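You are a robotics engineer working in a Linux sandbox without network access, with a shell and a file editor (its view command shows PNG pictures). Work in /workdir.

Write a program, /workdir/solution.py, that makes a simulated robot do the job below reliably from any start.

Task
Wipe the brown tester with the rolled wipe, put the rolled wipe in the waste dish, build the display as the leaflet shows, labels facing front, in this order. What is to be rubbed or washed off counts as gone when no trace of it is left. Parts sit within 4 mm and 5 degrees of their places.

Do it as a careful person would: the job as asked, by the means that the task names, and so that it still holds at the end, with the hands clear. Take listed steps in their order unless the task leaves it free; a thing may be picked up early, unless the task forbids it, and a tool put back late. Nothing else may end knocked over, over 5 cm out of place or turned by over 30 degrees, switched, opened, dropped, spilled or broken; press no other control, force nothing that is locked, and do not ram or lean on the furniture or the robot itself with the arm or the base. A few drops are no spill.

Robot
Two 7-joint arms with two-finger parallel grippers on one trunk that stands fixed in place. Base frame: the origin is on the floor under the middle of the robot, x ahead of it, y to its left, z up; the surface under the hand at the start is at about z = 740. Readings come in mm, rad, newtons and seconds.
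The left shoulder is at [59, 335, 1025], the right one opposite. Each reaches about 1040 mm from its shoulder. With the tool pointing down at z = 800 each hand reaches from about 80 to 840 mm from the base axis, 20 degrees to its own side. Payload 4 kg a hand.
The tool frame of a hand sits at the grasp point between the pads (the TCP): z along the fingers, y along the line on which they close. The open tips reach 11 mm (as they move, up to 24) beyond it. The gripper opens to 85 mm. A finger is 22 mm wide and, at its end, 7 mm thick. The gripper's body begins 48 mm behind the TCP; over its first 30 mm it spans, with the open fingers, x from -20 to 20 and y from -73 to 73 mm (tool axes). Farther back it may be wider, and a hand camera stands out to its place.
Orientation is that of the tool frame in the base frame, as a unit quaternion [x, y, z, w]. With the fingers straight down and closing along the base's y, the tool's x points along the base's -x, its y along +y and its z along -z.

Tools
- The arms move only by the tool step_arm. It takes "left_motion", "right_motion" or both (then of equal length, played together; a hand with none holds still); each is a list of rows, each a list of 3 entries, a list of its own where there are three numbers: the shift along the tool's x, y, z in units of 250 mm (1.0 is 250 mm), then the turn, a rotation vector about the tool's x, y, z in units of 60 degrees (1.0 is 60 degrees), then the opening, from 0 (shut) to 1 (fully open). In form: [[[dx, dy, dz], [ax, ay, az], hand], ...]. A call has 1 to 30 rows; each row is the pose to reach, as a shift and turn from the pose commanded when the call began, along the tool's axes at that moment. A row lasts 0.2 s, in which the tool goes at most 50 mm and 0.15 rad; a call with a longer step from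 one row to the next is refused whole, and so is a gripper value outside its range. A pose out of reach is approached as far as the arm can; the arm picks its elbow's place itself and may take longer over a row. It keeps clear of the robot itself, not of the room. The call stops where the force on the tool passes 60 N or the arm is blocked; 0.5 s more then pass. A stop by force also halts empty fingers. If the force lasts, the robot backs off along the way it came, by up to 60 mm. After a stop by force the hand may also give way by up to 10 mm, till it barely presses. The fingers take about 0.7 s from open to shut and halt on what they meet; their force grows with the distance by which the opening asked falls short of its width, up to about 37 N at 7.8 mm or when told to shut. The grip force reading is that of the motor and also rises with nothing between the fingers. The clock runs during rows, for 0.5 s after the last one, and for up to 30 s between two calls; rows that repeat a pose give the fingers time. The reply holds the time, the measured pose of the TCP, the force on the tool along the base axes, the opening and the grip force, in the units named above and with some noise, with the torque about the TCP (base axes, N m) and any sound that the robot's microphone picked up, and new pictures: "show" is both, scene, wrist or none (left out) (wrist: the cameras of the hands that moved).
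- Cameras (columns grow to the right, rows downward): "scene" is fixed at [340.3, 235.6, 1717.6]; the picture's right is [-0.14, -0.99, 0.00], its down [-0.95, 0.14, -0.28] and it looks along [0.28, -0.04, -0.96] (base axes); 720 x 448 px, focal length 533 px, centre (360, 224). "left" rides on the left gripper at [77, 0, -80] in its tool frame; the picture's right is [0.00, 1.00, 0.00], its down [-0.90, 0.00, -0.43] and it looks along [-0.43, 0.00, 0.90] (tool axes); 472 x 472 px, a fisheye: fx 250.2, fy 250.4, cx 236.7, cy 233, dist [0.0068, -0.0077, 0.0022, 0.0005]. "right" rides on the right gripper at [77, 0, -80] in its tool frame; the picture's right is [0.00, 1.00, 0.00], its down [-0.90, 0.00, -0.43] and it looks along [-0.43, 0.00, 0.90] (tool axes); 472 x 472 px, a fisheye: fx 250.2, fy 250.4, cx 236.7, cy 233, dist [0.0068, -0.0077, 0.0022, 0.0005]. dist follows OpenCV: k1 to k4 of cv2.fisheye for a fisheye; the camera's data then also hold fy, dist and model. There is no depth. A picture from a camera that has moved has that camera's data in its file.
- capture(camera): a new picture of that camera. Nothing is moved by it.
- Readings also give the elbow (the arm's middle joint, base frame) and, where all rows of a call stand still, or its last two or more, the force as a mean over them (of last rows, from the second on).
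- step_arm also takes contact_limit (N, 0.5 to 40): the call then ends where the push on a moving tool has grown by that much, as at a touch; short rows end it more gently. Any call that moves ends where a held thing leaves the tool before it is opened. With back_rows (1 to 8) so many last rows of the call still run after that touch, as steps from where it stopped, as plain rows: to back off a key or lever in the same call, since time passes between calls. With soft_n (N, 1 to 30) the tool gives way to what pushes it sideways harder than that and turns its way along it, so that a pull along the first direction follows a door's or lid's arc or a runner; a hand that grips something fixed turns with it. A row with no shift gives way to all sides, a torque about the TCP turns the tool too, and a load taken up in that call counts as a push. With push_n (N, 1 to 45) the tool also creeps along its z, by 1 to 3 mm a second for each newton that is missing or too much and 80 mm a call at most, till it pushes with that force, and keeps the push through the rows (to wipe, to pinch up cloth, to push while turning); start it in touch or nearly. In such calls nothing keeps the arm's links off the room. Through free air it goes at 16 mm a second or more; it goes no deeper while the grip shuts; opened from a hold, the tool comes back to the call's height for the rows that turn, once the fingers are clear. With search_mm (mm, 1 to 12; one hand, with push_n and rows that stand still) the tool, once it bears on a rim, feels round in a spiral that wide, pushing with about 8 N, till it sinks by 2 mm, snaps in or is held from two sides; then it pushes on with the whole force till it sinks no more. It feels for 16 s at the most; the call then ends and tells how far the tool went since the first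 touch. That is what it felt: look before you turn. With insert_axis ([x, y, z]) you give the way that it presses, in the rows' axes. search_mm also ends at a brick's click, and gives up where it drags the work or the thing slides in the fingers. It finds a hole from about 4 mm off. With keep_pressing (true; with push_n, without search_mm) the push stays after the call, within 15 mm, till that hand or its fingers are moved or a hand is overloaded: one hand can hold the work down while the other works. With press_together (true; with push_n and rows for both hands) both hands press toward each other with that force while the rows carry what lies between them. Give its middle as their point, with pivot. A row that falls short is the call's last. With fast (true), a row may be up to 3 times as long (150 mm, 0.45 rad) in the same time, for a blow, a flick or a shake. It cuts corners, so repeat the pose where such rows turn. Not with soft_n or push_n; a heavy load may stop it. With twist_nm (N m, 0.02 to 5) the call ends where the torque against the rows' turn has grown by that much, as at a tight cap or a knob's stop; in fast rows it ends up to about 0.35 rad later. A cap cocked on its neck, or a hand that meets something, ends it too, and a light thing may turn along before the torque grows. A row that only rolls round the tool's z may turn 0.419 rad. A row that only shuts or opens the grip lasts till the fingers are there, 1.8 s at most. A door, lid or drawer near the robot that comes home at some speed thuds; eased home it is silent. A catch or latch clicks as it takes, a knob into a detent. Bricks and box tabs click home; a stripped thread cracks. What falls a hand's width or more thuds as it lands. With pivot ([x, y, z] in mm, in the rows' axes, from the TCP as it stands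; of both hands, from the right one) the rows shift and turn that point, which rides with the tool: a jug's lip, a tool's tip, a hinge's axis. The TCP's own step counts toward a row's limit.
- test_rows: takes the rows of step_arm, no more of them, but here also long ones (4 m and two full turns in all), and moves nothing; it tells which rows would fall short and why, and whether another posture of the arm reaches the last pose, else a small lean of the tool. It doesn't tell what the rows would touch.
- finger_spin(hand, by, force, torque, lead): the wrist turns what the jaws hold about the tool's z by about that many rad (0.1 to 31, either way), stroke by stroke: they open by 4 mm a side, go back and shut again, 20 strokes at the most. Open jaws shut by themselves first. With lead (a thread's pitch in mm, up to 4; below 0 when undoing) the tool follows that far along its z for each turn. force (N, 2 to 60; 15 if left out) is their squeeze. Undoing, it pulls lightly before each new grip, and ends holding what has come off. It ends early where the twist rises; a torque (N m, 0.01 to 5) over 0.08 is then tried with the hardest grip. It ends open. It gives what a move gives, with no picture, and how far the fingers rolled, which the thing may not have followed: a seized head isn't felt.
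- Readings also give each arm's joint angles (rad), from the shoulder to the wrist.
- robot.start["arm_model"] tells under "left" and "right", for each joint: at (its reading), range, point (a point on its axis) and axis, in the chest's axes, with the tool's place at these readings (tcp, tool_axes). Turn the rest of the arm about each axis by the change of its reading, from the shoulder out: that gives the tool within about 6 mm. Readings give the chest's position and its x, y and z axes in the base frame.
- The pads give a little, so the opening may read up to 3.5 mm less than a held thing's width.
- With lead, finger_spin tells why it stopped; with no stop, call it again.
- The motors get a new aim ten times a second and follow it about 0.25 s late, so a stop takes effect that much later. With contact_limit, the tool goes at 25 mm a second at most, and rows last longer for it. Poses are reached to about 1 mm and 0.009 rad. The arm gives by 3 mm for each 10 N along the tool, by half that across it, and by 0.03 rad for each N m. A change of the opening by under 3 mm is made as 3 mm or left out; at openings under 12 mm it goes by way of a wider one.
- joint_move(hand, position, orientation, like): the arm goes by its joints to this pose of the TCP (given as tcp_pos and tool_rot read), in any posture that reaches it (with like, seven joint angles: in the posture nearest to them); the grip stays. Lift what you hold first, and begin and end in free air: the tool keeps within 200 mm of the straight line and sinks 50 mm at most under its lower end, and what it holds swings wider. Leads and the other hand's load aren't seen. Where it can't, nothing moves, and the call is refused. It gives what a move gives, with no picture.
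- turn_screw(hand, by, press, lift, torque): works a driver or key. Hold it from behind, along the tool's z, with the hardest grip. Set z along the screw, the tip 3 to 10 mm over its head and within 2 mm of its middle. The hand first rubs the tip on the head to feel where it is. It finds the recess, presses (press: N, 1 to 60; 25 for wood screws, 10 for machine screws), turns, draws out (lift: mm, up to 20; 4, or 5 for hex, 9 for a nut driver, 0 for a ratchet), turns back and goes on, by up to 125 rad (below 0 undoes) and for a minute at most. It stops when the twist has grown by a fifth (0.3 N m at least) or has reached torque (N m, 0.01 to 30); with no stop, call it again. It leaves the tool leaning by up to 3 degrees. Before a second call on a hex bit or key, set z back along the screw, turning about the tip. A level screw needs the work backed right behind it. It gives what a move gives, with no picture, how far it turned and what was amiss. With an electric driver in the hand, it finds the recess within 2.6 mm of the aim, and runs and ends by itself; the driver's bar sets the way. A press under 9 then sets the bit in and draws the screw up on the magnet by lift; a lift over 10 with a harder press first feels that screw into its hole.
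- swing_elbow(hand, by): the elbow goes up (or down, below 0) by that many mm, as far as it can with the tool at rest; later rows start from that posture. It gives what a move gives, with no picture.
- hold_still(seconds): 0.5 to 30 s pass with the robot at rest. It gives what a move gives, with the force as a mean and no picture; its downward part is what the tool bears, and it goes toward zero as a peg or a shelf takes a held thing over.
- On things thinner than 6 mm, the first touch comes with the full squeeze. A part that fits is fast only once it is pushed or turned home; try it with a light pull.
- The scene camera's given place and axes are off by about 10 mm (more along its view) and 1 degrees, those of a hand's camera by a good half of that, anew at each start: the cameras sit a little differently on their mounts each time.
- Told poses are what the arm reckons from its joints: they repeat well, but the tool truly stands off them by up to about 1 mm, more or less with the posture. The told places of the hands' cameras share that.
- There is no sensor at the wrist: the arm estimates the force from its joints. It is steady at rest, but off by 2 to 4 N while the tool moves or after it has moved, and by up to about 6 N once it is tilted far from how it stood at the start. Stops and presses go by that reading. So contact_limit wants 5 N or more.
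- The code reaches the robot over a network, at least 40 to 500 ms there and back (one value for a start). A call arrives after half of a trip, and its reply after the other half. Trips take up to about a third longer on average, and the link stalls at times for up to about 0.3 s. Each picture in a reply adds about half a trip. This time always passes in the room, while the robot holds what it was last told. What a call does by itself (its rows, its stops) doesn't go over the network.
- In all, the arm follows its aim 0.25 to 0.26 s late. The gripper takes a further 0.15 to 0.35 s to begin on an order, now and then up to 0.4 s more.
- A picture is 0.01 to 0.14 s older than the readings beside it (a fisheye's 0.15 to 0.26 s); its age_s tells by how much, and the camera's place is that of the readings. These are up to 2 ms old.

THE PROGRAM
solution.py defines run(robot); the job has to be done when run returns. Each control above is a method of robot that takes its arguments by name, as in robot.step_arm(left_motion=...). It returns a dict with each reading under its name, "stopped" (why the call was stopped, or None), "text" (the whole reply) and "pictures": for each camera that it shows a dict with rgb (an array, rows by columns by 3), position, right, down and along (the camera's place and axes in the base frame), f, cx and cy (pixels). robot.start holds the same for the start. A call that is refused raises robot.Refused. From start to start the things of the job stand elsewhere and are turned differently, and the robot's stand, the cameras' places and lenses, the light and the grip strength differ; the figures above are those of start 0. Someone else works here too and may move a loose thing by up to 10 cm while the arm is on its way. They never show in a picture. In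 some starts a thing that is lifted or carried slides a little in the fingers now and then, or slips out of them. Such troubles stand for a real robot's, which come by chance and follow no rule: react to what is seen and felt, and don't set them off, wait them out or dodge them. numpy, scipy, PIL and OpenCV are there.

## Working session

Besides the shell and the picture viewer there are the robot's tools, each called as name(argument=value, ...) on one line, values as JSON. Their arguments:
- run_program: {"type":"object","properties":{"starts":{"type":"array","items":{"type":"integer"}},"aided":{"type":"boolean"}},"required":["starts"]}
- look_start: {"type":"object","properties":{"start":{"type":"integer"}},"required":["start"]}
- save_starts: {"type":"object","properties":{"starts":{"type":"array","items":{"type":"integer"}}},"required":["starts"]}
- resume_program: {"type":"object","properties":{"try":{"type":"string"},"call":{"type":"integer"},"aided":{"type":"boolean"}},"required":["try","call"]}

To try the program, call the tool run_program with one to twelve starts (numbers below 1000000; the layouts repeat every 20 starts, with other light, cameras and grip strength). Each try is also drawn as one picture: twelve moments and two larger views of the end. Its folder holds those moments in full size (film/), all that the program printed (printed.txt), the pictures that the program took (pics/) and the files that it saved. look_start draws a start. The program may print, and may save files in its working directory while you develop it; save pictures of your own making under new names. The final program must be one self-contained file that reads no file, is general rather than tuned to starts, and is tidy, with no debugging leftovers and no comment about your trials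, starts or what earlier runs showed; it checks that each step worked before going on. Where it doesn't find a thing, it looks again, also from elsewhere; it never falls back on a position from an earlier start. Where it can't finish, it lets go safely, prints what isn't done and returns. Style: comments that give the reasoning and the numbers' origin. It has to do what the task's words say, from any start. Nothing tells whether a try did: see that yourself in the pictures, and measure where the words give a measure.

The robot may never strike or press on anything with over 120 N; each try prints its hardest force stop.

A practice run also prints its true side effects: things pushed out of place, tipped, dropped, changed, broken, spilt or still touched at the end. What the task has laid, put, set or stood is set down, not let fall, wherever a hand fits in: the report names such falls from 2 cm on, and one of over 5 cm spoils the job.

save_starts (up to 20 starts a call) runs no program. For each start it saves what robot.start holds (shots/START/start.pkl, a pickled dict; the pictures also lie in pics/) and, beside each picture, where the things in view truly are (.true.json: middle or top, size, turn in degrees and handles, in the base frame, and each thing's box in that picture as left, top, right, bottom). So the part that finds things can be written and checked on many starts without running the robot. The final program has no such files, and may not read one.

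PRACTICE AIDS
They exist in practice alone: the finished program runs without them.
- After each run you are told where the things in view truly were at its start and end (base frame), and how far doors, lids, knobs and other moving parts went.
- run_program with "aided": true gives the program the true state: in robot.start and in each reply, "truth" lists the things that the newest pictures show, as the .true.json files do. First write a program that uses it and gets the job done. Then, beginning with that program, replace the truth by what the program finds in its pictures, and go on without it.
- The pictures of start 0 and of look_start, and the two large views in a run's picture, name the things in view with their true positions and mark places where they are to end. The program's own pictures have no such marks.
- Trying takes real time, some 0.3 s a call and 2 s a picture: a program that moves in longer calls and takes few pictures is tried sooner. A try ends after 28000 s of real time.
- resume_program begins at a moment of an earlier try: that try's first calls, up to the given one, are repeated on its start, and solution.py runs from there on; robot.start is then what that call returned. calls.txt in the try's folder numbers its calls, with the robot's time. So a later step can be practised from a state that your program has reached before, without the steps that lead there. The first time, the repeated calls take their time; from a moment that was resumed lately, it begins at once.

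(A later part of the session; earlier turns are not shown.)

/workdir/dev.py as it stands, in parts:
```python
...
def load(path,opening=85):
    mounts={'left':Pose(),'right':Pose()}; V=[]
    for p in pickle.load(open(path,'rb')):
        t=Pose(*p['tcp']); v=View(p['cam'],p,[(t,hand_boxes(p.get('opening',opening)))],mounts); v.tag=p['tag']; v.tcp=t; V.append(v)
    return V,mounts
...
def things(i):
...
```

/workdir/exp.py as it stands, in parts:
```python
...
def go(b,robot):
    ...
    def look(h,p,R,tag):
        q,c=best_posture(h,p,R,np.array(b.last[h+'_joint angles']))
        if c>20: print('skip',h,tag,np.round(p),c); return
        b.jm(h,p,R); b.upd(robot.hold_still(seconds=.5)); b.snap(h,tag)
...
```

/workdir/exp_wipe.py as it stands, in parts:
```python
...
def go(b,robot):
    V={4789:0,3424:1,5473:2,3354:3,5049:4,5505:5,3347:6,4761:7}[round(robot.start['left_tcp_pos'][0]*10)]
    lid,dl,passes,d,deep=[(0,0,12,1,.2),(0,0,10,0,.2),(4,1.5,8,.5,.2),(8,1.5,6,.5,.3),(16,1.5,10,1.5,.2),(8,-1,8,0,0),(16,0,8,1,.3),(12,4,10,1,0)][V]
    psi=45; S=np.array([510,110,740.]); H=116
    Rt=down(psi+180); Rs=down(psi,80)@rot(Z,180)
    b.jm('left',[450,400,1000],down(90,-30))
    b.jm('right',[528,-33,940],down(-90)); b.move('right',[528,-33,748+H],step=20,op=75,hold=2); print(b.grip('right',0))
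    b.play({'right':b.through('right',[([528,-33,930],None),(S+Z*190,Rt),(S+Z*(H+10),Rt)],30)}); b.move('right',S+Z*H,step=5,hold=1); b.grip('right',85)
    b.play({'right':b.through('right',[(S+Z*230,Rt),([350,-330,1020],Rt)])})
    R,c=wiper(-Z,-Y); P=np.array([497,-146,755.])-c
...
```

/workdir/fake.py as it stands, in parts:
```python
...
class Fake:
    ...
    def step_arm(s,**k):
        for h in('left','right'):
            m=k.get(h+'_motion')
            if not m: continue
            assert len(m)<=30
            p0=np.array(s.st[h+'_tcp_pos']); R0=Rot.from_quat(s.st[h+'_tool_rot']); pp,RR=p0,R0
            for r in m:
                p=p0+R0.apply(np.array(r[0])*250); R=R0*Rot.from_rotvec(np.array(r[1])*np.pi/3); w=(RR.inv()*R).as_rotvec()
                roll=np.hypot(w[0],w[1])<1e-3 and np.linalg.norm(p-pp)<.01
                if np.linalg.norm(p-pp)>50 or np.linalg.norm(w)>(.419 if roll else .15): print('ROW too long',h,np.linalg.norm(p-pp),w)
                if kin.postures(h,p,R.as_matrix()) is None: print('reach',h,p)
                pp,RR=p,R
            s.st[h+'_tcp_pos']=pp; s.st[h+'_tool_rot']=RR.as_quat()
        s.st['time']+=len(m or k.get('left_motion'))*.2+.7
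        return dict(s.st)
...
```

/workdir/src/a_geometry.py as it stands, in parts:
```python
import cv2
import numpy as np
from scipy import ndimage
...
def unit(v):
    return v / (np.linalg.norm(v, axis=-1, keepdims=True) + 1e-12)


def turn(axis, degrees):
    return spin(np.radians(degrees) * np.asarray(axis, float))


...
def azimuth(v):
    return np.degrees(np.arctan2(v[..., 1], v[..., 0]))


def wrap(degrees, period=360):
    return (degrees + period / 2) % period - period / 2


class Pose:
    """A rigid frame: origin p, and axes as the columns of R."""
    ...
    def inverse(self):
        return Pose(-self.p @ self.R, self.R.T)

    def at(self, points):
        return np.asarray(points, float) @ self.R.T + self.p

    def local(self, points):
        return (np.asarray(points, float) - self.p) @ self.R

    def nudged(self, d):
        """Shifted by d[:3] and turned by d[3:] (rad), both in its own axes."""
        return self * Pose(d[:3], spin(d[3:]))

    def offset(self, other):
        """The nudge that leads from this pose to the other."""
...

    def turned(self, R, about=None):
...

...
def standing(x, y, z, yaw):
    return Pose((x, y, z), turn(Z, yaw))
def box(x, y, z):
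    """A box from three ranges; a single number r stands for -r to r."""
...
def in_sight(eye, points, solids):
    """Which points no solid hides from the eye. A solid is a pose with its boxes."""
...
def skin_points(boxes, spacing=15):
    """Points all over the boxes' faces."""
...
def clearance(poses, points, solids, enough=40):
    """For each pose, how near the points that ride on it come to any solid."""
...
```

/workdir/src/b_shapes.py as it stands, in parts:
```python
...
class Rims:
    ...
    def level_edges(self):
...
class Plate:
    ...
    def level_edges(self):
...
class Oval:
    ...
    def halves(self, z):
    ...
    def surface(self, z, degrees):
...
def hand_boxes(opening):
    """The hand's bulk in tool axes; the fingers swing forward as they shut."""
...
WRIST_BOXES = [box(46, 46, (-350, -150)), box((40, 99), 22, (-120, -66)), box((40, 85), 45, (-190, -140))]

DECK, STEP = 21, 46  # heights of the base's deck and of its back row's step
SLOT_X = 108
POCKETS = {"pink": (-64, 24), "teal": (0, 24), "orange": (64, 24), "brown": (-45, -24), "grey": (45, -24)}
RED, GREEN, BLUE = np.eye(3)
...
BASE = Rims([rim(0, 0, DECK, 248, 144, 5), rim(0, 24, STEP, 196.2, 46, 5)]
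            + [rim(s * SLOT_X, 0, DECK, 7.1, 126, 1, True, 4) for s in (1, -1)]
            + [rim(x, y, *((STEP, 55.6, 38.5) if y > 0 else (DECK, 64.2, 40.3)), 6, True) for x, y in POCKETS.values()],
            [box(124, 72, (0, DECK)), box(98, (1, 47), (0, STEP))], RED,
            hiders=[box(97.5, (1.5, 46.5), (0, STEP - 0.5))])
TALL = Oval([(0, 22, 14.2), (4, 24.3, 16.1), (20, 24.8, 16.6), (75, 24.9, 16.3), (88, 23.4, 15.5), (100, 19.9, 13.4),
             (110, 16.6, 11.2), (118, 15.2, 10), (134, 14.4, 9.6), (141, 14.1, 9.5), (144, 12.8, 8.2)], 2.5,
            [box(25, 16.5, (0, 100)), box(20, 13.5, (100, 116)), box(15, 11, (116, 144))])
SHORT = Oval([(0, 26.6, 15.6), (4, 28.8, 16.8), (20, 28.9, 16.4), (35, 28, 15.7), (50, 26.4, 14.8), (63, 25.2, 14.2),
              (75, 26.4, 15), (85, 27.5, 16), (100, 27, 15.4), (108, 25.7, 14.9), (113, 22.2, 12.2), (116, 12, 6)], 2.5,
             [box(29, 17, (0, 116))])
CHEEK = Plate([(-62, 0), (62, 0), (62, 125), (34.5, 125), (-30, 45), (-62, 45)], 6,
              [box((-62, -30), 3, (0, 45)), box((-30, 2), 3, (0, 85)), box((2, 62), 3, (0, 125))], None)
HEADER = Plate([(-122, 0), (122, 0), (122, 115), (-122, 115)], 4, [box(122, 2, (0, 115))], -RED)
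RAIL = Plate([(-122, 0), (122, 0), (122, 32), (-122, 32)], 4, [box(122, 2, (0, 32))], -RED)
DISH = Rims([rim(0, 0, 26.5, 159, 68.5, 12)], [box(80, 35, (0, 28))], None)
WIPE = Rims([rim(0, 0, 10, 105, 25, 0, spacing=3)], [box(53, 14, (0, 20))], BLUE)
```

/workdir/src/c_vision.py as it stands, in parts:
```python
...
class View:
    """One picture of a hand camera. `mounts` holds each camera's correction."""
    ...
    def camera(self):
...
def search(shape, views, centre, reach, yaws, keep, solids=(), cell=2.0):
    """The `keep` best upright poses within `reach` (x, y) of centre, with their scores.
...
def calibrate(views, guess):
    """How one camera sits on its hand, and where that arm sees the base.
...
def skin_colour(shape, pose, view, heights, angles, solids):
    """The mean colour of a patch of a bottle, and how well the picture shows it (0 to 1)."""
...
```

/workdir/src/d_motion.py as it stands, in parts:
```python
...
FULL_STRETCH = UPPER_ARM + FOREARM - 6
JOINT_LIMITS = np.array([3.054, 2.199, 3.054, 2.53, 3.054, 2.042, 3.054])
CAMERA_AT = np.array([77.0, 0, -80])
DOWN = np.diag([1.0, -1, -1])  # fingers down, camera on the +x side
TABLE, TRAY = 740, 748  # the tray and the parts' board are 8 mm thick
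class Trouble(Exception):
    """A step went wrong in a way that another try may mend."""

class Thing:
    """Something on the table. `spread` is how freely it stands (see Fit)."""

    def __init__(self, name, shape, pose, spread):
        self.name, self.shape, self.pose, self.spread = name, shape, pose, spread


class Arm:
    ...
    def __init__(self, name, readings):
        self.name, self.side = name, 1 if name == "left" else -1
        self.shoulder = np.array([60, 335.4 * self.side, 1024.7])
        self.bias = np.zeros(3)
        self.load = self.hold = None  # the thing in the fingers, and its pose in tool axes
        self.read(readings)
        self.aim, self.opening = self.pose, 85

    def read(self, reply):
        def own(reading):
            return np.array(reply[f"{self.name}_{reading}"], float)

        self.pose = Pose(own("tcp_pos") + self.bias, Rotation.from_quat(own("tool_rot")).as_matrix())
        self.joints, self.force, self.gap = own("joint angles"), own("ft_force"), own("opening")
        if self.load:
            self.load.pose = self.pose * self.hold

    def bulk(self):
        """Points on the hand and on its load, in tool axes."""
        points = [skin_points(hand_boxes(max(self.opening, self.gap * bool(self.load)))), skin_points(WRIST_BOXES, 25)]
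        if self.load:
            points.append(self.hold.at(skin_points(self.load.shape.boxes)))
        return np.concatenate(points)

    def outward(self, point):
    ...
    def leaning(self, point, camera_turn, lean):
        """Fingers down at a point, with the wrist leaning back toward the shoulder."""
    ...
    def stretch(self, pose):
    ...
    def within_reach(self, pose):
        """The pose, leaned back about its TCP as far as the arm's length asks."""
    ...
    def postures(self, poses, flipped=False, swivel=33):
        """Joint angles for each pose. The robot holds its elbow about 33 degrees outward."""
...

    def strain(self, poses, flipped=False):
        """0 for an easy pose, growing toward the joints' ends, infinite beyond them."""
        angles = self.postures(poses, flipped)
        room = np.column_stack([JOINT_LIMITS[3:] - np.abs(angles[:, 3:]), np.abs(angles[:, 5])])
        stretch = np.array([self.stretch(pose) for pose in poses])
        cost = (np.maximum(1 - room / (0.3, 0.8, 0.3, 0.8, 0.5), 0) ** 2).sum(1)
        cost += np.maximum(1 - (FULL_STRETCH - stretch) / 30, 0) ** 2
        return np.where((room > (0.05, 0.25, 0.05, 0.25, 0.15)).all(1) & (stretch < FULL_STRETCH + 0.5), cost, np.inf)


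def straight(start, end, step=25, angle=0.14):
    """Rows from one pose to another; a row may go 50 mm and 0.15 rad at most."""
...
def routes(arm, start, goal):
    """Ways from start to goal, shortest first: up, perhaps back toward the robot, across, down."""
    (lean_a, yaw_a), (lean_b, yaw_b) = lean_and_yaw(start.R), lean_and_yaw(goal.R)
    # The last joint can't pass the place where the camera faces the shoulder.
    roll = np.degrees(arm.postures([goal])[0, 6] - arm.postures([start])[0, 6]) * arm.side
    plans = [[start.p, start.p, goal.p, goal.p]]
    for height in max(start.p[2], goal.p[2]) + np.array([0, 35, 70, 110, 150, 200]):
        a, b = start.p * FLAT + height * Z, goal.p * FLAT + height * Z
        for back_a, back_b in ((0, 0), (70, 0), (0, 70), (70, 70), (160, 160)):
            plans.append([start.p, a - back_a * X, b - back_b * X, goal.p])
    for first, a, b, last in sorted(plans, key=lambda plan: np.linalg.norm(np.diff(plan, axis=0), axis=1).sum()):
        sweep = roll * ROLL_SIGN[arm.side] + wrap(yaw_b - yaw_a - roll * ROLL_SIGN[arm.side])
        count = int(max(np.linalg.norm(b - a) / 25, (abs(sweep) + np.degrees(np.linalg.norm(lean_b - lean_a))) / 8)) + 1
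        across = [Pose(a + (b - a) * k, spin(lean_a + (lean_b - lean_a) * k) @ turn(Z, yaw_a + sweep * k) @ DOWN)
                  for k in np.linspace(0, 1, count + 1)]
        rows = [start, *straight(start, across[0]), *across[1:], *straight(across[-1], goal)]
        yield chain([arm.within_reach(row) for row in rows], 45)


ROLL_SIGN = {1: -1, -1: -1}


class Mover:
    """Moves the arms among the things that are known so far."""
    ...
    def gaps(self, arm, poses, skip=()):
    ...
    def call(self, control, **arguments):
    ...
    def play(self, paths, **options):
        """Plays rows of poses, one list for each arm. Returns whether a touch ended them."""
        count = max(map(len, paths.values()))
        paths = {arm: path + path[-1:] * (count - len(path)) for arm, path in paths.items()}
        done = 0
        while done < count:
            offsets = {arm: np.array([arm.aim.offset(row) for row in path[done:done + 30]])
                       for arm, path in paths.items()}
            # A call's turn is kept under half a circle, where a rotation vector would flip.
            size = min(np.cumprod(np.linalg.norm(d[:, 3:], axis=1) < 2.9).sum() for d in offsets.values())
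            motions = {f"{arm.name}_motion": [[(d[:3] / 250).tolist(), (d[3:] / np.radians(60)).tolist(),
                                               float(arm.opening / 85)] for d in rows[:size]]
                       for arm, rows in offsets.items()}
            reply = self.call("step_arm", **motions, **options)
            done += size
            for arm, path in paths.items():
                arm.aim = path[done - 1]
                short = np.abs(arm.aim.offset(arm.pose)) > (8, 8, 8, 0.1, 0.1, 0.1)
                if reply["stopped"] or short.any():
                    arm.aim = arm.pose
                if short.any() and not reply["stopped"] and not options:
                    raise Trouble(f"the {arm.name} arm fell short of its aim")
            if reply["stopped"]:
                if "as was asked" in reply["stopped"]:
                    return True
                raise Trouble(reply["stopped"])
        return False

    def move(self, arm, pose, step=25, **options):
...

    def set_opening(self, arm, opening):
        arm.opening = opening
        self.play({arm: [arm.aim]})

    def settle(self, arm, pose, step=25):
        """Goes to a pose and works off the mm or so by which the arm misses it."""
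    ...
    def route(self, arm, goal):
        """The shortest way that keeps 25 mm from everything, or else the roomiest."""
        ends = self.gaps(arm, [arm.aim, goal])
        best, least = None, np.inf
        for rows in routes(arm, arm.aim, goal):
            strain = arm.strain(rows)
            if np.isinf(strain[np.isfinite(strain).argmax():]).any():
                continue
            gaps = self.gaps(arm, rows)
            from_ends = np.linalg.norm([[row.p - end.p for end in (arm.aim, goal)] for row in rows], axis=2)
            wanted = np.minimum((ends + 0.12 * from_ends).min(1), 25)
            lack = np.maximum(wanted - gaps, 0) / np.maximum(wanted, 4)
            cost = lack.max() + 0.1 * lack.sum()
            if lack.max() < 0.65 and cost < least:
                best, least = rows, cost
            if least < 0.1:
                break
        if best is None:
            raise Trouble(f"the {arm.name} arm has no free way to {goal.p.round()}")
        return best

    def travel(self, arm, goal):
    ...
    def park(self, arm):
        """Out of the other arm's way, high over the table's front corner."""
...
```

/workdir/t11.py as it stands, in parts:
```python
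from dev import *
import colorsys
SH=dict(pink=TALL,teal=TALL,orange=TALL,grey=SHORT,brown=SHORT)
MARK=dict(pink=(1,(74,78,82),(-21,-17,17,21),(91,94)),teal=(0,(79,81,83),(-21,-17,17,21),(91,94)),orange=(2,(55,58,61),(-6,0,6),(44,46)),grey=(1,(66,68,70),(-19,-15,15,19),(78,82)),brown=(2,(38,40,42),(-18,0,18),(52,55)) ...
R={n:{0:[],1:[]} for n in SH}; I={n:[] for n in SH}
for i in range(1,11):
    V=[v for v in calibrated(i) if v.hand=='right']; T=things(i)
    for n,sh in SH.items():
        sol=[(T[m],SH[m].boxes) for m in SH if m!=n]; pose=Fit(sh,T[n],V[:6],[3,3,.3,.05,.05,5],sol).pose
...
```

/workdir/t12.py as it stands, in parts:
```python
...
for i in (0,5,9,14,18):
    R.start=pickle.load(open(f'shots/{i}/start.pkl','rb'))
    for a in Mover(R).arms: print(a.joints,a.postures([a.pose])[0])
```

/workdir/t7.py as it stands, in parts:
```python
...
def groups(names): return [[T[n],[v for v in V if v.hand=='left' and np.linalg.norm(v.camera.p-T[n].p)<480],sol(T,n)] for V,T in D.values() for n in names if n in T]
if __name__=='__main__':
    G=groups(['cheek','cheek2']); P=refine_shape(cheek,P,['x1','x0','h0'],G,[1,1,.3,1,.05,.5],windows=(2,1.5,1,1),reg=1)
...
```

```bash
cd /workdir; python3 - <<'E'
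import re
s=open('src/d_motion.py').read()
s=s.replace('''    roll = np.degrees(arm.postures([goal])[0, 6] - arm.postures([start])[0, 6]) * arm.side
''','''    roll = np.degrees(arm.joints[6] - arm.postures([goal])[0, 6]) * arm.side
    sweep = roll + wrap(yaw_b - yaw_a - roll)
''')
s=s.replace('''        sweep = roll * ROLL_SIGN[arm.side] + wrap(yaw_b - yaw_a - roll * ROLL_SIGN[arm.side])
''','')
s=s.replace('''

ROLL_SIGN = {1: -1, -1: -1}
''','')
s=s.replace('''    def strain(self, poses, flipped=False):
        """0 for an easy pose, growing toward the joints' ends, infinite beyond them."""
        angles = self.postures(poses, flipped)
''','''    def strain(self, poses, flipped=False, roll=True):
        """0 for an easy pose, growing toward the joints' ends, infinite beyond them."""
        angles = self.postures(poses, flipped)
        angles[:, 6] *= roll
''')
s=s.replace('''            strain = arm.strain(rows)
''','''            strain = arm.strain(rows, roll=False)
''')
open('src/d_motion.py','w').write(s)
E
cat > src/e_finder.py <<'E'


# ---------------------------------------------------------------------------
# Finding the things and keeping track of them.
# ---------------------------------------------------------------------------

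FOUND = 0.45  # a shape on its thing has a support of 0.5 and more, elsewhere 0.2 to 0.4
STANDING, SLOTTED = (3, 3, 0.3, 0.1, 0.1, 6), (3, 3, 0.3, 3, 0.1, 3)  # spreads, see Fit
HUES = {"pink": 353, "teal": 170, "orange": 27}
# Where the holders and the dish are on the parts' board, as seen from the header.
BOARD = {"first cheek": (CHEEK, -45, -46), "second cheek": (CHEEK, 44, -94), "rail": (RAIL, 0, -141),
         "dish": (DISH, 29, -195)}
# Each label has a patch that differs between front and back (a barcode, a fruit, beans): colour
# channel, heights, angles, heights of a plain band, and the log ratio above which it is the back.
MARKS = {"pink": (1, (74, 78, 82), (-21, -17, 17, 21), (91, 94), 0.45),
         "teal": (0, (79, 81, 83), (-21, -17, 17, 21), (91, 94), 0.45),
         "orange": (2, (55, 58, 61), (-6, 0, 6), (44, 46), -0.35),
         "grey": (1, (66, 68, 70), (-19, -15, 15, 19), (78, 82), 0.33),
         "brown": (2, (38, 40, 42), (-18, 0, 18), (52, 55), -0.16)}


class Finder(Mover):
    """Looks with the hand cameras: the right one serves the tray, the left one the parts' board."""

    def __init__(self, robot):
        super().__init__(robot)
        self.mounts = {arm.name: Pose() for arm in self.arms}

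    def snap(self, arm):
        """A picture is up to 0.26 s old, so it counts only if the hand has stood still."""
        for _ in range(3):
            before = arm.pose
            picture = self.call("capture", camera=arm.name)["pictures"][arm.name]
            if np.linalg.norm(arm.pose.p - before.p) < 0.3:
                break
        other = self.other(arm)
        hands = [(arm.pose, hand_boxes(arm.gap)), (other.pose, hand_boxes(other.gap) + WRIST_BOXES)]
        view = View(arm.name, picture, hands, self.mounts)
        view.told += arm.bias
        return view

    def look(self, arm, points, bearing, elevation, distance, swings=(0, 20, -20, 45, -45)):
        """A picture of some points, from as near to the given side as the arm gets."""
        middle, other = points.mean(0), self.other(arm)
        solids = [(pose, boxes) for pose, boxes in self.solids(arm)
                  if clearance([Pose()], points, [(pose, boxes)])[0] > 1 or pose is other.pose]
        poses, costs = [], []
        for swing, rise in itertools.product(swings, (0, 12, 25)):
            back = turn(Z, bearing + swing) @ turn(Y, -elevation - rise) @ X
            eye = middle + distance * back
            loss = (swing / 40) ** 2 + (rise / 20) ** 2 + 4 * (1 - in_sight(eye, points, solids).mean())
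            for share, yaw in itertools.product((0, 0.4, 0.7, 1), range(0, 360, 30)):
                R = turn(unit(np.cross(Z, back)), (90 - elevation - rise) * share) @ turn(Z, yaw) @ DOWN
                pose = arm.within_reach(Pose(eye - R @ CAMERA_AT, R))
                # The picture is free of the fingers from 30 degrees before to 15 behind the tool's z.
                ray = pose.local(middle) - CAMERA_AT
                off = (np.degrees(np.arctan2(ray[:2], ray[2])) - (-8, 0)) / (18, 25)
                poses.append(pose)
                costs.append(loss + off @ off + np.linalg.norm(arm.aim.offset(pose)[3:]) / 4)
        costs = np.array(costs) + arm.strain(poses)
        for k in np.argsort(costs)[:150]:
            if costs[k] < 9 and self.gaps(arm, [poses[k]])[0] > 25:
                with contextlib.suppress(NoWay):
                    self.travel(arm, poses[k])
                    return self.snap(arm)
        raise NoWay(f"the {arm.name} camera can't be brought to see {middle.round()}")

    def sweep(self, arm):
        """Six pictures of the arm's own half of the table, from over 100 mm above everything."""
        views, middle = [], 135 + 295 * arm.side
        self.park(self.other(arm))
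        for x, y, camera_turn, lean in ((520, 190, 90, 0), (570, 20, 80, 5), (540, -160, 90, 10),
                                        (600, -30, 0, 5), (560, -100, -80, 10), (450, 40, -90, 20)):
            point = np.array([x, middle + y * arm.side, 1000.0])
            self.travel(arm, arm.within_reach(Pose(point, arm.leaning(point, camera_turn * arm.side, lean))))
            views.append(self.snap(arm))
        return views

    def calibrated_sweep(self, arm, base=None):
        """A sweep, and pictures of the base with the hand turned three ways to calibrate the camera."""
        for _ in range(3):
            views = self.sweep(arm)
            if base is None:
                base = search(BASE, views, (640, 100, TABLE), (150, 300), np.arange(-178, 0, 4), 1, cell=3)[0][0]
            for camera_turn in (-100, 0, 100):
                R = arm.leaning(base.p, camera_turn * arm.side, 20)
                self.travel(arm, arm.within_reach(Pose(base.p - R @ (CAMERA_AT + (-55, 0, 295)), R)))
                views.append(self.snap(arm))
            mount, base, sightings = calibrate(views, base)
            if sightings >= 3:
                self.mounts[arm.name] = mount
                return views, base
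            base = None
        raise Trouble("the display's base was not found")

    def seek(self, shape, views, centre, reach, keep, skip=()):
        """Fits of the shape around centre that keep off the known things, best first."""
        spread, solids = SLOTTED if isinstance(shape, Plate) else STANDING, self.solids(skip=skip)
        radius = np.linalg.norm(shape.level_edges()[0][:, :2], axis=1).max()
        yaws = np.arange(-180, 180 if shape is CHEEK else 0, min(250 / radius, 15))
        fits = [Fit(shape, guess, views, spread, solids)
                for guess, _ in search(shape, views, centre, reach, yaws, keep, solids)]
        chosen = []
        for fit in sorted(fits, key=lambda fit: -fit.support):
            if fit.support > FOUND and fit.count > 40 and clearance([fit.pose], [[0, 0, 8]], solids)[0] > 5:
                chosen.append(Thing(None, shape, fit.pose, spread))
                solids.append((fit.pose, shape.boxes))
        return chosen

    def enter(self, names, candidates):
        if len(candidates) < len(names):
            raise Trouble(f"not found: {', '.join(names)}")
        for name, thing in zip(names, candidates):
            thing.name, self.things[name] = name, thing

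    def colour(self, thing, views, heights):
        seen = [skin_colour(thing.shape, thing.pose, view, heights, range(0, 360, 20), self.solids(skip=[thing]))
                for view in views]
        return np.average([colour for colour, _ in seen], 0, [weight + 1e-9 for _, weight in seen])

    def find_tray_things(self, views):
        centre, reach = (650, self.things["base"].pose.p[1] - 290, TRAY), (190, 260)
        tall = self.seek(TALL, views, centre, reach, 7)[:3]
        hues = [360 * colorsys.rgb_to_hsv(*self.colour(thing, views, (100, 105, 110)))[0] for thing in tall]
        order = min(itertools.permutations(range(len(tall))),
                    key=lambda ks: sum(abs(wrap(hues[k] - hue)) for k, hue in zip(ks, HUES.values())))
        self.enter(HUES, [tall[k] for k in order])
        # The grey tester has a dark lid, the brown one a cream lid.
        short = self.seek(SHORT, views, centre, reach, 8)[:2]
        self.enter(("grey", "brown"), sorted(short, key=lambda thing: self.colour(thing, views, (112, 114)).sum()))
        self.enter(["wipe"], self.seek(WIPE, views, centre, reach, 6))

    def find_board_things(self, views):
        """The parts are packed with their print toward the robot."""
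        self.enter(["header"], self.seek(HEADER, views, (650, self.things["base"].pose.p[1] + 310, TRAY), (190, 260), 3))
        header = self.things["header"].pose
        for name, (shape, x, y) in BOARD.items():
            centre = standing(*header.p, header.yaw).at((x, y, 0))
            self.enter([name], self.seek(shape, views, centre, (14, 14), 3)
                       or self.seek(shape, views, centre, (110, 110), 25))

    def survey(self):
        unseen = box((460, 900), 1000, (0, 900))  # nothing on the table is taller than 160 mm
        self.room.append(unseen)
        right_views, right_base = self.calibrated_sweep(self.right)
        left_views, base = self.calibrated_sweep(self.left, right_base)
        # The arms reckon up to 3 mm apart; the left one's frame is made the common one.
        self.right.bias = base.p - right_base.p
        self.right.aim += self.right.bias
        self.right.pose += self.right.bias
        for view in right_views:
            view.told += self.right.bias
        self.things["base"] = Thing("base", BASE, base, STANDING)
        for arm, views, find in ((self.left, left_views, self.find_board_things),
                                 (self.right, right_views, self.find_tray_things)):
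            for tries_left in (2, 1, 0):
                known = dict(self.things)
                try:
                    find(views)
                    break
                except Trouble:
                    if not tries_left:
                        raise
                    self.things = known
                    views = self.sweep(arm) + [self.look(arm, np.array([[650, 135 + 295 * arm.side, 800.0]]), bearing, 55, 320)
                                               for bearing in (130 + 15 * tries_left, 230 - 15 * tries_left)]
        self.room.pop()

    def refit(self, thing, views, spread=None):
        """Whether the pictures show the thing where it is thought to be; its pose is refined."""
        fit = Fit(thing.shape, thing.pose, views, spread or thing.spread, self.solids(skip=[thing]))
        if fit.support > FOUND and fit.count > 20:
            thing.pose = fit.pose
            return True
        return False

    def views_of(self, arm, thing, distance=280):
        middle = np.array([thing.pose.p + 50 * Z])
        bearing = azimuth(-arm.outward(thing.pose.p))
        return [self.look(arm, middle, bearing + swing, elevation, distance)
                for swing, elevation in ((-65, 55), (0, 65), (65, 55))]

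    def nearest_arm(self, thing):
        return self.left if thing.pose.p[1] > 60 else self.right

    def find_again(self, thing):
        """Looks for a thing that is not where it was, first nearby, then farther out."""
        arm = self.nearest_arm(thing)
        self.park(self.other(arm))
        views = self.views_of(arm, thing)
        if self.refit(thing, views):
            return
        for reach in (115, 250):
            for level in (TRAY, TABLE):
                found = self.seek(thing.shape, views, (*thing.pose.p[:2], level), (reach, reach), 10, [thing])
                if found:
                    thing.pose, thing.facing = found[0].pose, 0
                    return
            views += self.sweep(arm)
        raise Trouble(f"the {thing.name} can't be found")

    def read_label(self, thing, views):
        """Adds the pictures' evidence on which side is the front, and turns the pose to match."""
        channel, heights, angles, plain, limit = MARKS[thing.name]
        for view, side in itertools.product(views, (1, -1)):
            (mark, a), (band, b) = (skin_colour(thing.shape, thing.pose, view, rows, np.add(angles, -90 * side),
                                                self.solids(skip=[thing])) for rows in (heights, plain))
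            if min(a, b) > 0.2:
                thing.facing += side * min(a, b) * np.clip((limit - np.log(mark[channel] / band[channel])) / 0.2, -1, 1)
        if thing.facing < 0:
            thing.pose, thing.facing = thing.pose.turned(turn(Z, 180)), -thing.facing

    def settle_label(self, thing):
        """Looks at the tester's wide sides until it is clear which one bears the label."""
        arm = self.nearest_arm(thing)
        for elevation in (35, 50, 25):
            for side in sorted((1, -1), key=lambda side: -side * thing.pose.R[0, 1]):
                if thing.facing > 0.6:
                    return
                _, heights, angles, plain, _ = MARKS[thing.name]
                patch = thing.shape.surface(np.array([*heights, *plain])[:, None], np.add(angles, -90 * side))
                with contextlib.suppress(NoWay):
                    self.park(self.other(arm))
                    view = self.look(arm, thing.pose.at(patch.reshape(-1, 3)), azimuth(-side * thing.pose.R[:, 1]),
                                     elevation, 200)
                    if not self.refit(thing, [view]):
                        raise Moved(thing)
                    self.read_label(thing, [view])
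E
cat > src/f_job.py <<'E'


# ---------------------------------------------------------------------------
# Picking and placing.
# ---------------------------------------------------------------------------

PINCH = np.array([0, 0, 12.0])  # the middle of the pads, in tool axes
STRIP_X = 512  # between the table's edge and the base


class Grip:
    """The tool's pose in a thing's axes, the width gripped and the opening to come in with."""

    def __init__(self, point, yaw, tilt, width, play, cost):
        R = turn(Z, yaw) @ DOWN @ turn(Y, tilt)
        self.pose, self.width, self.opening = Pose(point - R @ PINCH, R), width, width + play
        self.cost = cost + (tilt / 35) ** 2


def grips_for(shape):
    """Plates are taken by their faces near the top edge, testers by their caps."""
    tilts = (0, 12, -12, 24, -24, 36, -36)
    if isinstance(shape, Plate):
        spots = {CHEEK: [(20, 86)], HEADER: [(x, 97) for x in (0, 25, -25, 50, -50)],
                 RAIL: [(x, 27) for x in (0, 25, -25)]}[shape]
        return [Grip(np.array([x, 0, z]), yaw, tilt, shape.thickness, 12, (x / 60) ** 2)
                for x, z in spots for yaw in (0, 180) for tilt in tilts]
    z = shape.height - 12
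    width, depth = 2 * np.array(shape.halves(z))
    return [Grip(z * Z, yaw, tilt, *((width, 16, 0) if yaw % 180 else (depth, 18, 0.3)))
            for yaw in (0, 90, 180, 270) for tilt in tilts]


class Builder(Finder):
    """Carries things from where they are to where they belong."""

    def grip_costs(self, arm, thing, pose, grips):
        """How awkward each grip is with the thing at that pose; infinite where it won't do."""
        tools = [pose * grip.pose for grip in grips]
        costs = np.maximum(arm.strain(tools), arm.strain([tool + 20 * Z for tool in tools]))
        solids = [(Pose(), self.room), *self.solids(skip=[thing])]
        for k in np.isfinite(costs).nonzero()[0]:
            gap = clearance([tools[k], tools[k] + 25 * Z], hand_points(grips[k].opening), solids).min()
            costs[k] += grips[k].cost / 2 + 3 * max(1 - gap / 14, 0) ** 2 if gap > 2 else np.inf
        return costs

    def plan(self, thing, goal):
        """The arm, grip and destination of the next carry.

        Where no grip serves both here and at the goal, the thing is first stood on the
        strip of table before the base, turned so that it can be gripped anew.
        """
        grips = grips_for(thing.shape)

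        def costs_at(pose):
            return np.array([self.grip_costs(arm, thing, pose, grips) for arm in self.arms])

        here, there = costs_at(thing.pose), costs_at(goal)
        options = [((here + there).min(), here + there, goal)]
        if options[0][0] > 3 and isinstance(thing.shape, Oval):
            for y, yaw in itertools.product(self.things["base"].pose.p[1] + (0, 70, -70), range(0, 360, 30)):
                stop = standing(STRIP_X, y, TABLE, yaw)
                if clearance([stop], skin_points(thing.shape.boxes), self.solids(skip=[thing]))[0] > 8:
                    between = costs_at(stop)
                    options.append(((here + between).min() + (between + there).min() + 2, here + between, stop))
        cost, costs, destination = min(options, key=lambda option: option[0])
        if np.isinf(cost):
            raise Trouble(f"no grip takes the {thing.name} to its place")
        arm, grip = np.unravel_index(costs.argmin(), costs.shape)
        return self.arms[arm], grips[grip], destination

    def pick(self, arm, thing, grip):
        """Looks from above and again before the fingers shut, in case the thing was moved."""
        self.park(self.other(arm))
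        arm.opening = grip.opening
        for rise in (60, 0):
            tool = arm.within_reach(thing.pose * grip.pose + rise * Z)
            if rise:
                self.travel(arm, tool)
            else:
                self.move(arm, tool, 20)
            if not self.refit(thing, [self.snap(arm)]):
                self.withdraw(arm, 60 - rise)
                raise Moved(thing)
        self.settle(arm, thing.pose * grip.pose)
        self.set_opening(arm, 0)
        if not -4.5 < arm.gap - grip.width < 3:  # the pads give by up to 3.5 mm
            self.set_opening(arm, grip.opening)
            self.withdraw(arm, 60)
            raise Moved(thing)
        arm.load, arm.hold, arm.grip = thing, grip.pose.inverse(), grip
        self.move(arm, arm.within_reach(arm.aim + 22 * thing.pose.R[:, 2]), 10)

    def withdraw(self, arm, rise):
        self.play({arm: [arm.within_reach(row) for row in straight(arm.aim, arm.aim + rise * Z, 15)]})

    def release(self, arm):
        arm.load = None
        self.set_opening(arm, arm.grip.opening)
        self.withdraw(arm, 60)

    def anchored(self, view):
        """The view, shifted by the mm or so that it takes to agree with the base's known place."""
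        base = self.things["base"]
        fit = Fit(BASE, base.pose, [view], (2, 2, 1, 0.2, 0.2, 0.2), self.solids(skip=[base]))
        if fit.count > 80:
            if fit.support < FOUND:
                raise Moved(base)
            view.told = base.pose * fit.pose.inverse() * view.told
        return view

    def side_view(self, arm, thing):
        """A plate's face, as the other hand sees it."""
        normal = thing.pose.R[:, 1] * -np.sign(thing.pose.R[:, 1] @ (1, self.other(arm).side * -1, 0))
        points = thing.pose.at(thing.shape.edges[0])
        return self.look(self.other(arm), points, azimuth(normal) + 20 * (thing.shape is CHEEK) * -arm.side, 35, 260)

    def gauge(self, arm):
        """Measures how the load sits in the fingers; it can slide and turn between the pads."""
        thing = arm.load
        views = [self.side_view(arm, thing)] if isinstance(thing.shape, Plate) else []
        views = [self.anchored(view) for view in (*views, self.snap(arm))]
        closing = np.abs(arm.hold.R[1])  # in the thing's axes
        spread = np.r_[4 - 3.3 * closing, 0.3 + 4 * closing]
        if not self.refit(thing, views, tuple(spread)):
            raise Trouble(f"the {thing.name} is not seen in the fingers")
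        arm.hold = arm.pose.inverse() * thing.pose

    def place(self, arm, goal, entry):
        """Lowers the load into its place by touch; `entry` is the depth of the way in."""
        thing = arm.load

        def tool(shift):
            return (goal + shift) * arm.hold.inverse()

        self.travel(arm, tool((entry + 12) * Z))
        self.gauge(arm)
        for x, y in ((0, 0), (0, 1), (0, -1), (1.5, 0), (-1.5, 0), (0, 2), (0, -2)):
            shift = goal.R @ (x, y, 0)
            self.settle(arm, tool(shift + (entry + 4) * Z), 10)
            self.move(arm, tool(shift - 8 * Z), 8, contact_limit=8)
            if thing.pose.p[2] < goal.p[2] + 3:
                return self.release(arm)
        raise Trouble(f"the {thing.name} won't go in")

    def inspect(self, arm, thing, goal):
        """How far the thing is off its place, in mm and degrees."""
        views = [self.side_view(arm, thing)] if isinstance(thing.shape, Plate) else []
        views = [self.anchored(view) for view in (*views, self.snap(arm))]
        if not self.refit(thing, views, (3, 3, 3, 3, 3, 3)):
            raise Moved(thing)
        middle = np.mean(thing.shape.boxes, (0, 1))
        return np.linalg.norm(thing.pose.at(middle) - goal.at(middle)), np.degrees(np.linalg.norm(goal.offset(thing.pose)[3:]))

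    def install(self, name, seat, entry):
        """Brings a part to its seat (a pose in the base's axes), trying again where a step fails."""
        thing = self.things[name]
        for _ in range(7):
            try:
                goal = self.things["base"].pose * seat
                holder = next((arm for arm in self.arms if arm.load), None)
                if not holder:
                    if name in MARKS:
                        self.settle_label(thing)
                    holder, grip, destination = self.plan(thing, goal)
                    self.pick(holder, thing, grip)
                self.place(holder, destination, entry if destination.p[2] > TABLE else 0)
                distance, angle = self.inspect(holder, thing, goal)
                if distance < 3.3 and angle < 3.5:
                    return
            except Moved as moved:
                self.find_again(moved.thing)
        raise Trouble(f"the {name} doesn't come to sit in its place")

    def build(self):
        self.install("first cheek", standing(SLOT_X, 0, 9, 90), 12)
        self.install("second cheek", standing(-SLOT_X, 0, 9, 90), 12)
        self.install("header", standing(0, 54, 97, 0), 37)
        self.install("rail", standing(0, -52, 25, 0), 29)
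        for name, (x, y) in POCKETS.items():
            self.install(name, standing(x, y, (STEP if y > 0 else DECK) - 5, 0), 5)


def run(robot):
    job = Builder(robot)
    job.survey()
    job.build()
E
python3 - <<'E'
s=open('/workdir/src/a_geometry.py').read()
s=s.replace("import cv2\n","import colorsys\nimport contextlib\nimport functools\nimport itertools\n\nimport cv2\n",1)
open('/workdir/src/a_geometry.py','w').write(s)
s=open('/workdir/src/d_motion.py').read()
s=s.replace('''class Thing:''','''class NoWay(Trouble):
    """No free way leads to a pose."""


class Moved(Trouble):
    """A thing is not where it was."""

    def __init__(self, thing):
        super().__init__(f"the {thing.name} is not where it was")
        self.thing = thing


class Thing:''')
s=s.replace('''        self.name, self.shape, self.pose, self.spread = name, shape, pose, spread
''','''        self.name, self.shape, self.pose, self.spread = name, shape, pose, spread
        self.facing = 0  # for a tester: the evidence that its label is on its -y side
''')
s=s.replace('''raise Trouble(f"the {arm.name} arm has no free way''','''raise NoWay(f"the {arm.name} arm has no free way''')
s=s.replace('''        points = [skin_points(hand_boxes(max(self.opening, self.gap * bool(self.load)))), skin_points(WRIST_BOXES, 25)]
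        if self.load:
            points.append(self.hold.at(skin_points(self.load.shape.boxes)))
        return np.concatenate(points)
''','''        if self.load:
            return np.concatenate([hand_points(round(float(self.gap))), self.hold.at(skin_points(self.load.shape.boxes))])
        return hand_points(self.opening)
''')
s=s.replace("self.load = self.hold = None  # the thing in the fingers, and its pose in tool axes","self.load = self.hold = self.grip = None  # the thing in the fingers, its pose in tool axes, the grip")
open('/workdir/src/d_motion.py','w').write(s)
s=open('/workdir/src/b_shapes.py').read()
s=s.replace('''

DECK, STEP''','''

@functools.lru_cache(None)
def hand_points(opening):
    return np.concatenate([skin_points(hand_boxes(opening)), skin_points(WRIST_BOXES, 25)])


DECK, STEP''')
open('/workdir/src/b_shapes.py','w').write(s)
E
sed -i "s/\[a-d\]_/[a-h]_/" dev.py
cat > dry.py <<'E'
# dry run of the planning on true layouts: no pictures, ideal arms
import sys
from dev import *
BYS={0:170,1:170,2:20,3:20,4:20,5:220,6:20,7:20,8:20,9:120,10:120,11:70,12:70,13:170,14:20,15:170,16:120,17:20,18:20,19:20}
class Fake:
    class Refused(Exception): pass
    def __init__(s,i):
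        s.start=pickle.load(open(f'shots/{i}/start.pkl','rb')); s.st=dict(s.start); s.st['text']=''; s.width={'left':0,'right':0}; s.calls=0; s.caps=0; s.flip={'left':False,'right':False}
    def put(s,h,p):
        s.st[h+'_tcp_pos']=p.p; s.st[h+'_tool_rot']=Rotation.from_matrix(p.R).as_quat()
        a=getattr(s.job,h); q=a.postures([p],s.flip[h])[0]
        if abs(q[6]-s.st[h+'_joint angles'][6])>2.5 and s.st['time']>5 and not s.jump: print('  !! q7 wrap',h,p.p)
        if (np.abs(q)>JOINT_LIMITS).any() and s.st['time']>5: print('  !! limit',h,p.p,q)
        if a.stretch(p)>FULL_STRETCH+4: print('  !! reach',h,p.p,a.stretch(p))
        s.st[h+'_joint angles']=q
    def step_arm(s,**k):
        s.calls+=1; s.st['stopped']=None; s.jump=False
        for h in('left','right'):
            m=k.get(h+'_motion')
            if not m: continue
            assert len(m)<=30
            p0=Pose(s.st[h+'_tcp_pos'],Rotation.from_quat(s.st[h+'_tool_rot']).as_matrix()); pp=p0
            for r in m:
                p=p0.nudged(np.r_[np.array(r[0])*250,np.array(r[1])*np.pi/3]); d=pp.offset(p)
                if np.linalg.norm(d[:3])>50 or np.linalg.norm(d[3:])>.15: print('  !! ROW too long',h,d)
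                pp=p; s.put(h,p)
            if k.get('contact_limit'): s.put(h,pp+8*Z); s.st['stopped']='as was asked'
            s.st[h+'_opening']=max(m[-1][2]*85,s.width[h]); n=len(m)
        s.st['time']+=n*.2+.7
        return dict(s.st)
    def joint_move(s,hand,position,orientation,like):
        s.flip[hand]=like[5]<0; s.jump=True; s.st['stopped']=None
        s.put(hand,Pose(position,Rotation.from_quat(orientation).as_matrix())); s.st['time']+=5; return dict(s.st)
    def capture(s,camera): s.caps+=1; s.st['time']+=.5; s.st['stopped']=None; return dict(s.st)
    def hold_still(s,seconds): s.st['time']+=seconds; s.st['stopped']=None; return dict(s.st)
def setup(i,cls,verbose=True):
    class Dry(cls):
        def refit(s,thing,views,spread=None): return True
        def anchored(s,v): return v
        def read_label(s,thing,views): thing.facing+=1
        def pick(s,arm,thing,grip):
            s.robot.width[arm.name]=grip.width-.5; super().pick(arm,thing,grip)
        def release(s,arm): s.robot.width[arm.name]=0; super().release(arm)
        def plan(s,thing,goal):
            a,g,d=super().plan(thing,goal); t=np.degrees(np.arccos(-g.pose.R[2,2]))
            s.log.append('%s:%s%d%s%s'%(thing.name[:6],a.name[0].upper(),round(t),'' if d is goal else '>stage','/%.1f'%(s.grip_costs(a,thing,thing.pose,[g])+s.grip_costs(a,thing,d,[g]))[0])); return a,g,d
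    r=Fake(i); j=Dry(r); r.job=j; j.log=[]; T=things(i)
    H=T['header']; H=standing(*H.p,H.yaw)
    j.things['base']=Thing('base',BASE,standing(625,BYS[i],740,-90),STANDING)
    j.things['header']=Thing('header',HEADER,H*Pose((0,4.2,0),turn(X,3.4)),SLOTTED)
    for n,(sh,x,y) in BOARD.items(): j.things[n]=Thing(n,sh,H*Pose((x,y,0),turn(Z,CHEEK_YAW if sh is CHEEK else 0)),SLOTTED)
    for n in POCKETS: j.things[n]=Thing(n,TALL if n in HUES else SHORT,T[n],STANDING)
    j.things['wipe']=Thing('wipe',WIPE,T['wipe'],STANDING)
    return r,j
CHEEK_YAW=0
if __name__=='__main__':
  for i in map(int,sys.argv[1:]):
    r,j=setup(i,Builder); t=time.time()
    try:
        j.sweep(j.right); j.sweep(j.left); j.build()
    except Trouble as e: print('  TROUBLE',e)
    print(i,' '.join(j.log),'| t %d calls %d pics %d cpu %d'%(r.st['time'],r.calls,r.caps,time.time()-t))
E
python3 dry.py 0 2
```

```text
  TROUBLE no grip takes the first cheek to its place
0  | t 65 calls 17 pics 12 cpu 0
  TROUBLE no grip takes the first cheek to its place
2  | t 65 calls 17 pics 12 cpu 0
```

```bash
cd /workdir; cat > t13.py <<'E'
from dry import *
r,j=setup(0,Builder); th=j.things['first cheek']; g=grips_for(CHEEK); goal=j.things['base'].pose*standing(SLOT_X,0,9,90)
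print(th.pose.p,th.pose.yaw,goal.p,goal.yaw,things(0)['cheek'].yaw)
for p in (th.pose,goal):
    print(j.left.strain([p*x.pose for x in g])); print(j.grip_costs(j.left,th,p,g))
    print(clearance([p*x.pose for x in g],hand_points(18),j.solids(skip=[th])))
E
python3 t13.py
```

```text
[696.67 581.4  748.  ] -66.0 [625.  62. 749.] 0.0 -66.0
[0.   0.   0.02 0.   0.24 0.   0.88 0.   0.02 0.   0.24 0.   0.88 0.  ]
[inf inf inf inf inf inf inf inf inf inf inf inf inf inf]
[1.63 0.41 0.41 0.6  0.6  0.4  0.4  1.63 0.41 0.41 0.6  0.6  0.4  0.4 ]
[0.   0.   0.38 0.    inf 0.    inf 0.04 0.57 0.    inf 0.    inf 0.  ]
[0.35 0.11  inf 0.29  inf 0.58  inf 0.4   inf 0.11  inf 0.29  inf 0.58]
[ 9.61 22.8   0.   29.74  0.   33.04  0.    9.61  0.   22.8   0.   29.74  0.   33.04]
```

```bash
cd /workdir; sed -i 's/CHEEK: \[(20, 86)\]/CHEEK: [(28, 99)]/' src/f_job.py; python3 dry.py $(seq 0 19)
```

```text
0 first :L0/0.2 second:L0/0.2 header:L12/0.8 rail:L0/2.2 pink:R0>stage/0.0 pink:L12/0.1 teal:L24/0.8 orange:L24/0.5 brown:L12/0.2 grey:R12/0.1 | t 501 calls 165 pics 65 cpu 11
1 first :L0/0.2 second:L0/0.2 header:L0/0.0 rail:L0/2.2 pink:L36/1.6 teal:R12>stage/0.1 teal:L12/0.1 orange:R24/0.5 brown:L0/0.1 grey:R12/0.3 | t 495 calls 165 pics 65 cpu 10
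2 first :L12/0.6 second:L0/0.2 header:L12/0.3 rail:L0/2.2 pink:R12/0.2 teal:R12/0.1 orange:R12/0.1 brown:R0/0.0 grey:R24/0.5 | t 412 calls 140 pics 61 cpu 6
3 first :L12/0.6 second:L0/0.2 header:L12/0.3 rail:L0/2.2 pink:R12/0.2 teal:R12/1.0 orange:R12/0.1 brown:R0/0.0 grey:R24/0.5 | t 412 calls 140 pics 61 cpu 6
4 first :L12/0.6 second:L0/0.2 header:L12/0.3 rail:L0/2.2 pink:R12/0.2 teal:R12/0.1 orange:R12/0.1 brown:R24/0.5 grey:R24/0.5 | t 414 calls 141 pics 61 cpu 6
5 first :L0/0.2 second:L0/0.2 header:L0/0.0 rail:L0/2.2 pink:L36/2.1 teal:L24/0.5 orange:L24/1.0 brown:L12/0.2 grey:L24/0.5 | t 506 calls 161 pics 61 cpu 7
  TROUBLE no grip takes the rail to its place
6 first :L12/0.6 second:L0/0.2 header:L12/0.3 | t 165 calls 55 pics 30 cpu 2
7 first :L12/0.6 second:L0/0.2 header:L12/0.3 rail:L0/2.2 pink:R12/0.2 teal:R0/1.4 orange:R12/0.1 brown:R0/0.0 grey:R24/0.5 | t 415 calls 139 pics 61 cpu 7
8 first :L12/0.6 second:L0/0.2 header:L12/0.3 rail:L0/2.4 pink:R12/0.9 teal:R0/1.6 orange:R12/0.1 brown:R0/0.0 grey:R24/0.5 | t 396 calls 135 pics 61 cpu 7
9 first :L0/0.2 second:L0/0.2 header:L0/0.0 rail:L24/2.9 pink:R24/1.0 teal:R24/0.5 orange:R12/0.1 brown:L12/0.2 grey:R12/0.2 | t 409 calls 138 pics 61 cpu 6
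10 first :L0/0.2 second:L0/0.2 header:L0/0.2 rail:L0/2.2 pink:R24/1.0 teal:R12>stage/0.4 teal:L12/0.1 orange:R12/0.1 brown:L12/0.1 grey:R0/0.0 | t 468 calls 155 pics 65 cpu 10
11 first :L12/0.6 second:L0/0.2 header:L12/0.2 rail:L0/2.2 pink:R24/0.5 teal:R12/0.1 orange:R12/0.1 brown:R24/0.5 grey:R24/0.5 | t 417 calls 140 pics 61 cpu 6
12 first :L12/0.6 second:L0/0.2 header:L12/0.1 rail:L0/2.2 pink:R12>stage/0.1 pink:L12/0.1 teal:R12/0.1 orange:R12/0.1 brown:R12/0.1 grey:R24/0.5 | t 451 calls 154 pics 65 cpu 9
13 first :L0/0.2 second:L0/0.2 header:L0/0.0 rail:L0/2.2 pink:R12>stage/0.1 pink:L12/0.1 teal:L24/0.6 orange:R24/0.5 brown:L12/0.1 grey:R12/0.1 | t 481 calls 161 pics 65 cpu 9
14 first :L12/0.6 second:L0/0.2 header:L12/0.3 rail:L0/2.2 pink:R0>stage/0.0 pink:L12/0.1 teal:R12/0.1 orange:R12/0.1 brown:R0/0.0 grey:R12/0.4 | t 433 calls 150 pics 65 cpu 9
15 first :L0/0.2 second:L0/0.2 header:L0/0.0 rail:L0/2.2 pink:L36/1.3 teal:R12>stage/0.2 teal:L12/0.1 orange:R24/0.5 brown:L0/0.1 grey:R12/0.1 | t 457 calls 156 pics 65 cpu 9
16 first :L0/0.2 second:L0/0.2 header:L0/0.0 rail:L0/2.2 pink:R24/1.0 teal:R24/0.5 orange:R12/0.1 brown:L12/0.1 grey:R24/0.5 | t 408 calls 138 pics 61 cpu 6
17 first :L12/0.6 second:L0/0.2 header:L12/0.3 rail:L0/2.4 pink:R12/0.2 teal:R12/0.1 orange:R12/0.1 brown:R0/0.0 grey:R24/0.5 | t 404 calls 137 pics 61 cpu 6
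18 first :L12/0.6 second:L0/0.2 header:L12/0.3 rail:L0/2.2 pink:R12/0.2 teal:R12/0.1 orange:R12/0.1 brown:R0/0.0 grey:R12/0.4 | t 404 calls 138 pics 61 cpu 6
  TROUBLE no grip takes the rail to its place
19 first :L12/0.6 second:L0/0.2 header:L12/0.3 | t 173 calls 57 pics 30 cpu 2
```

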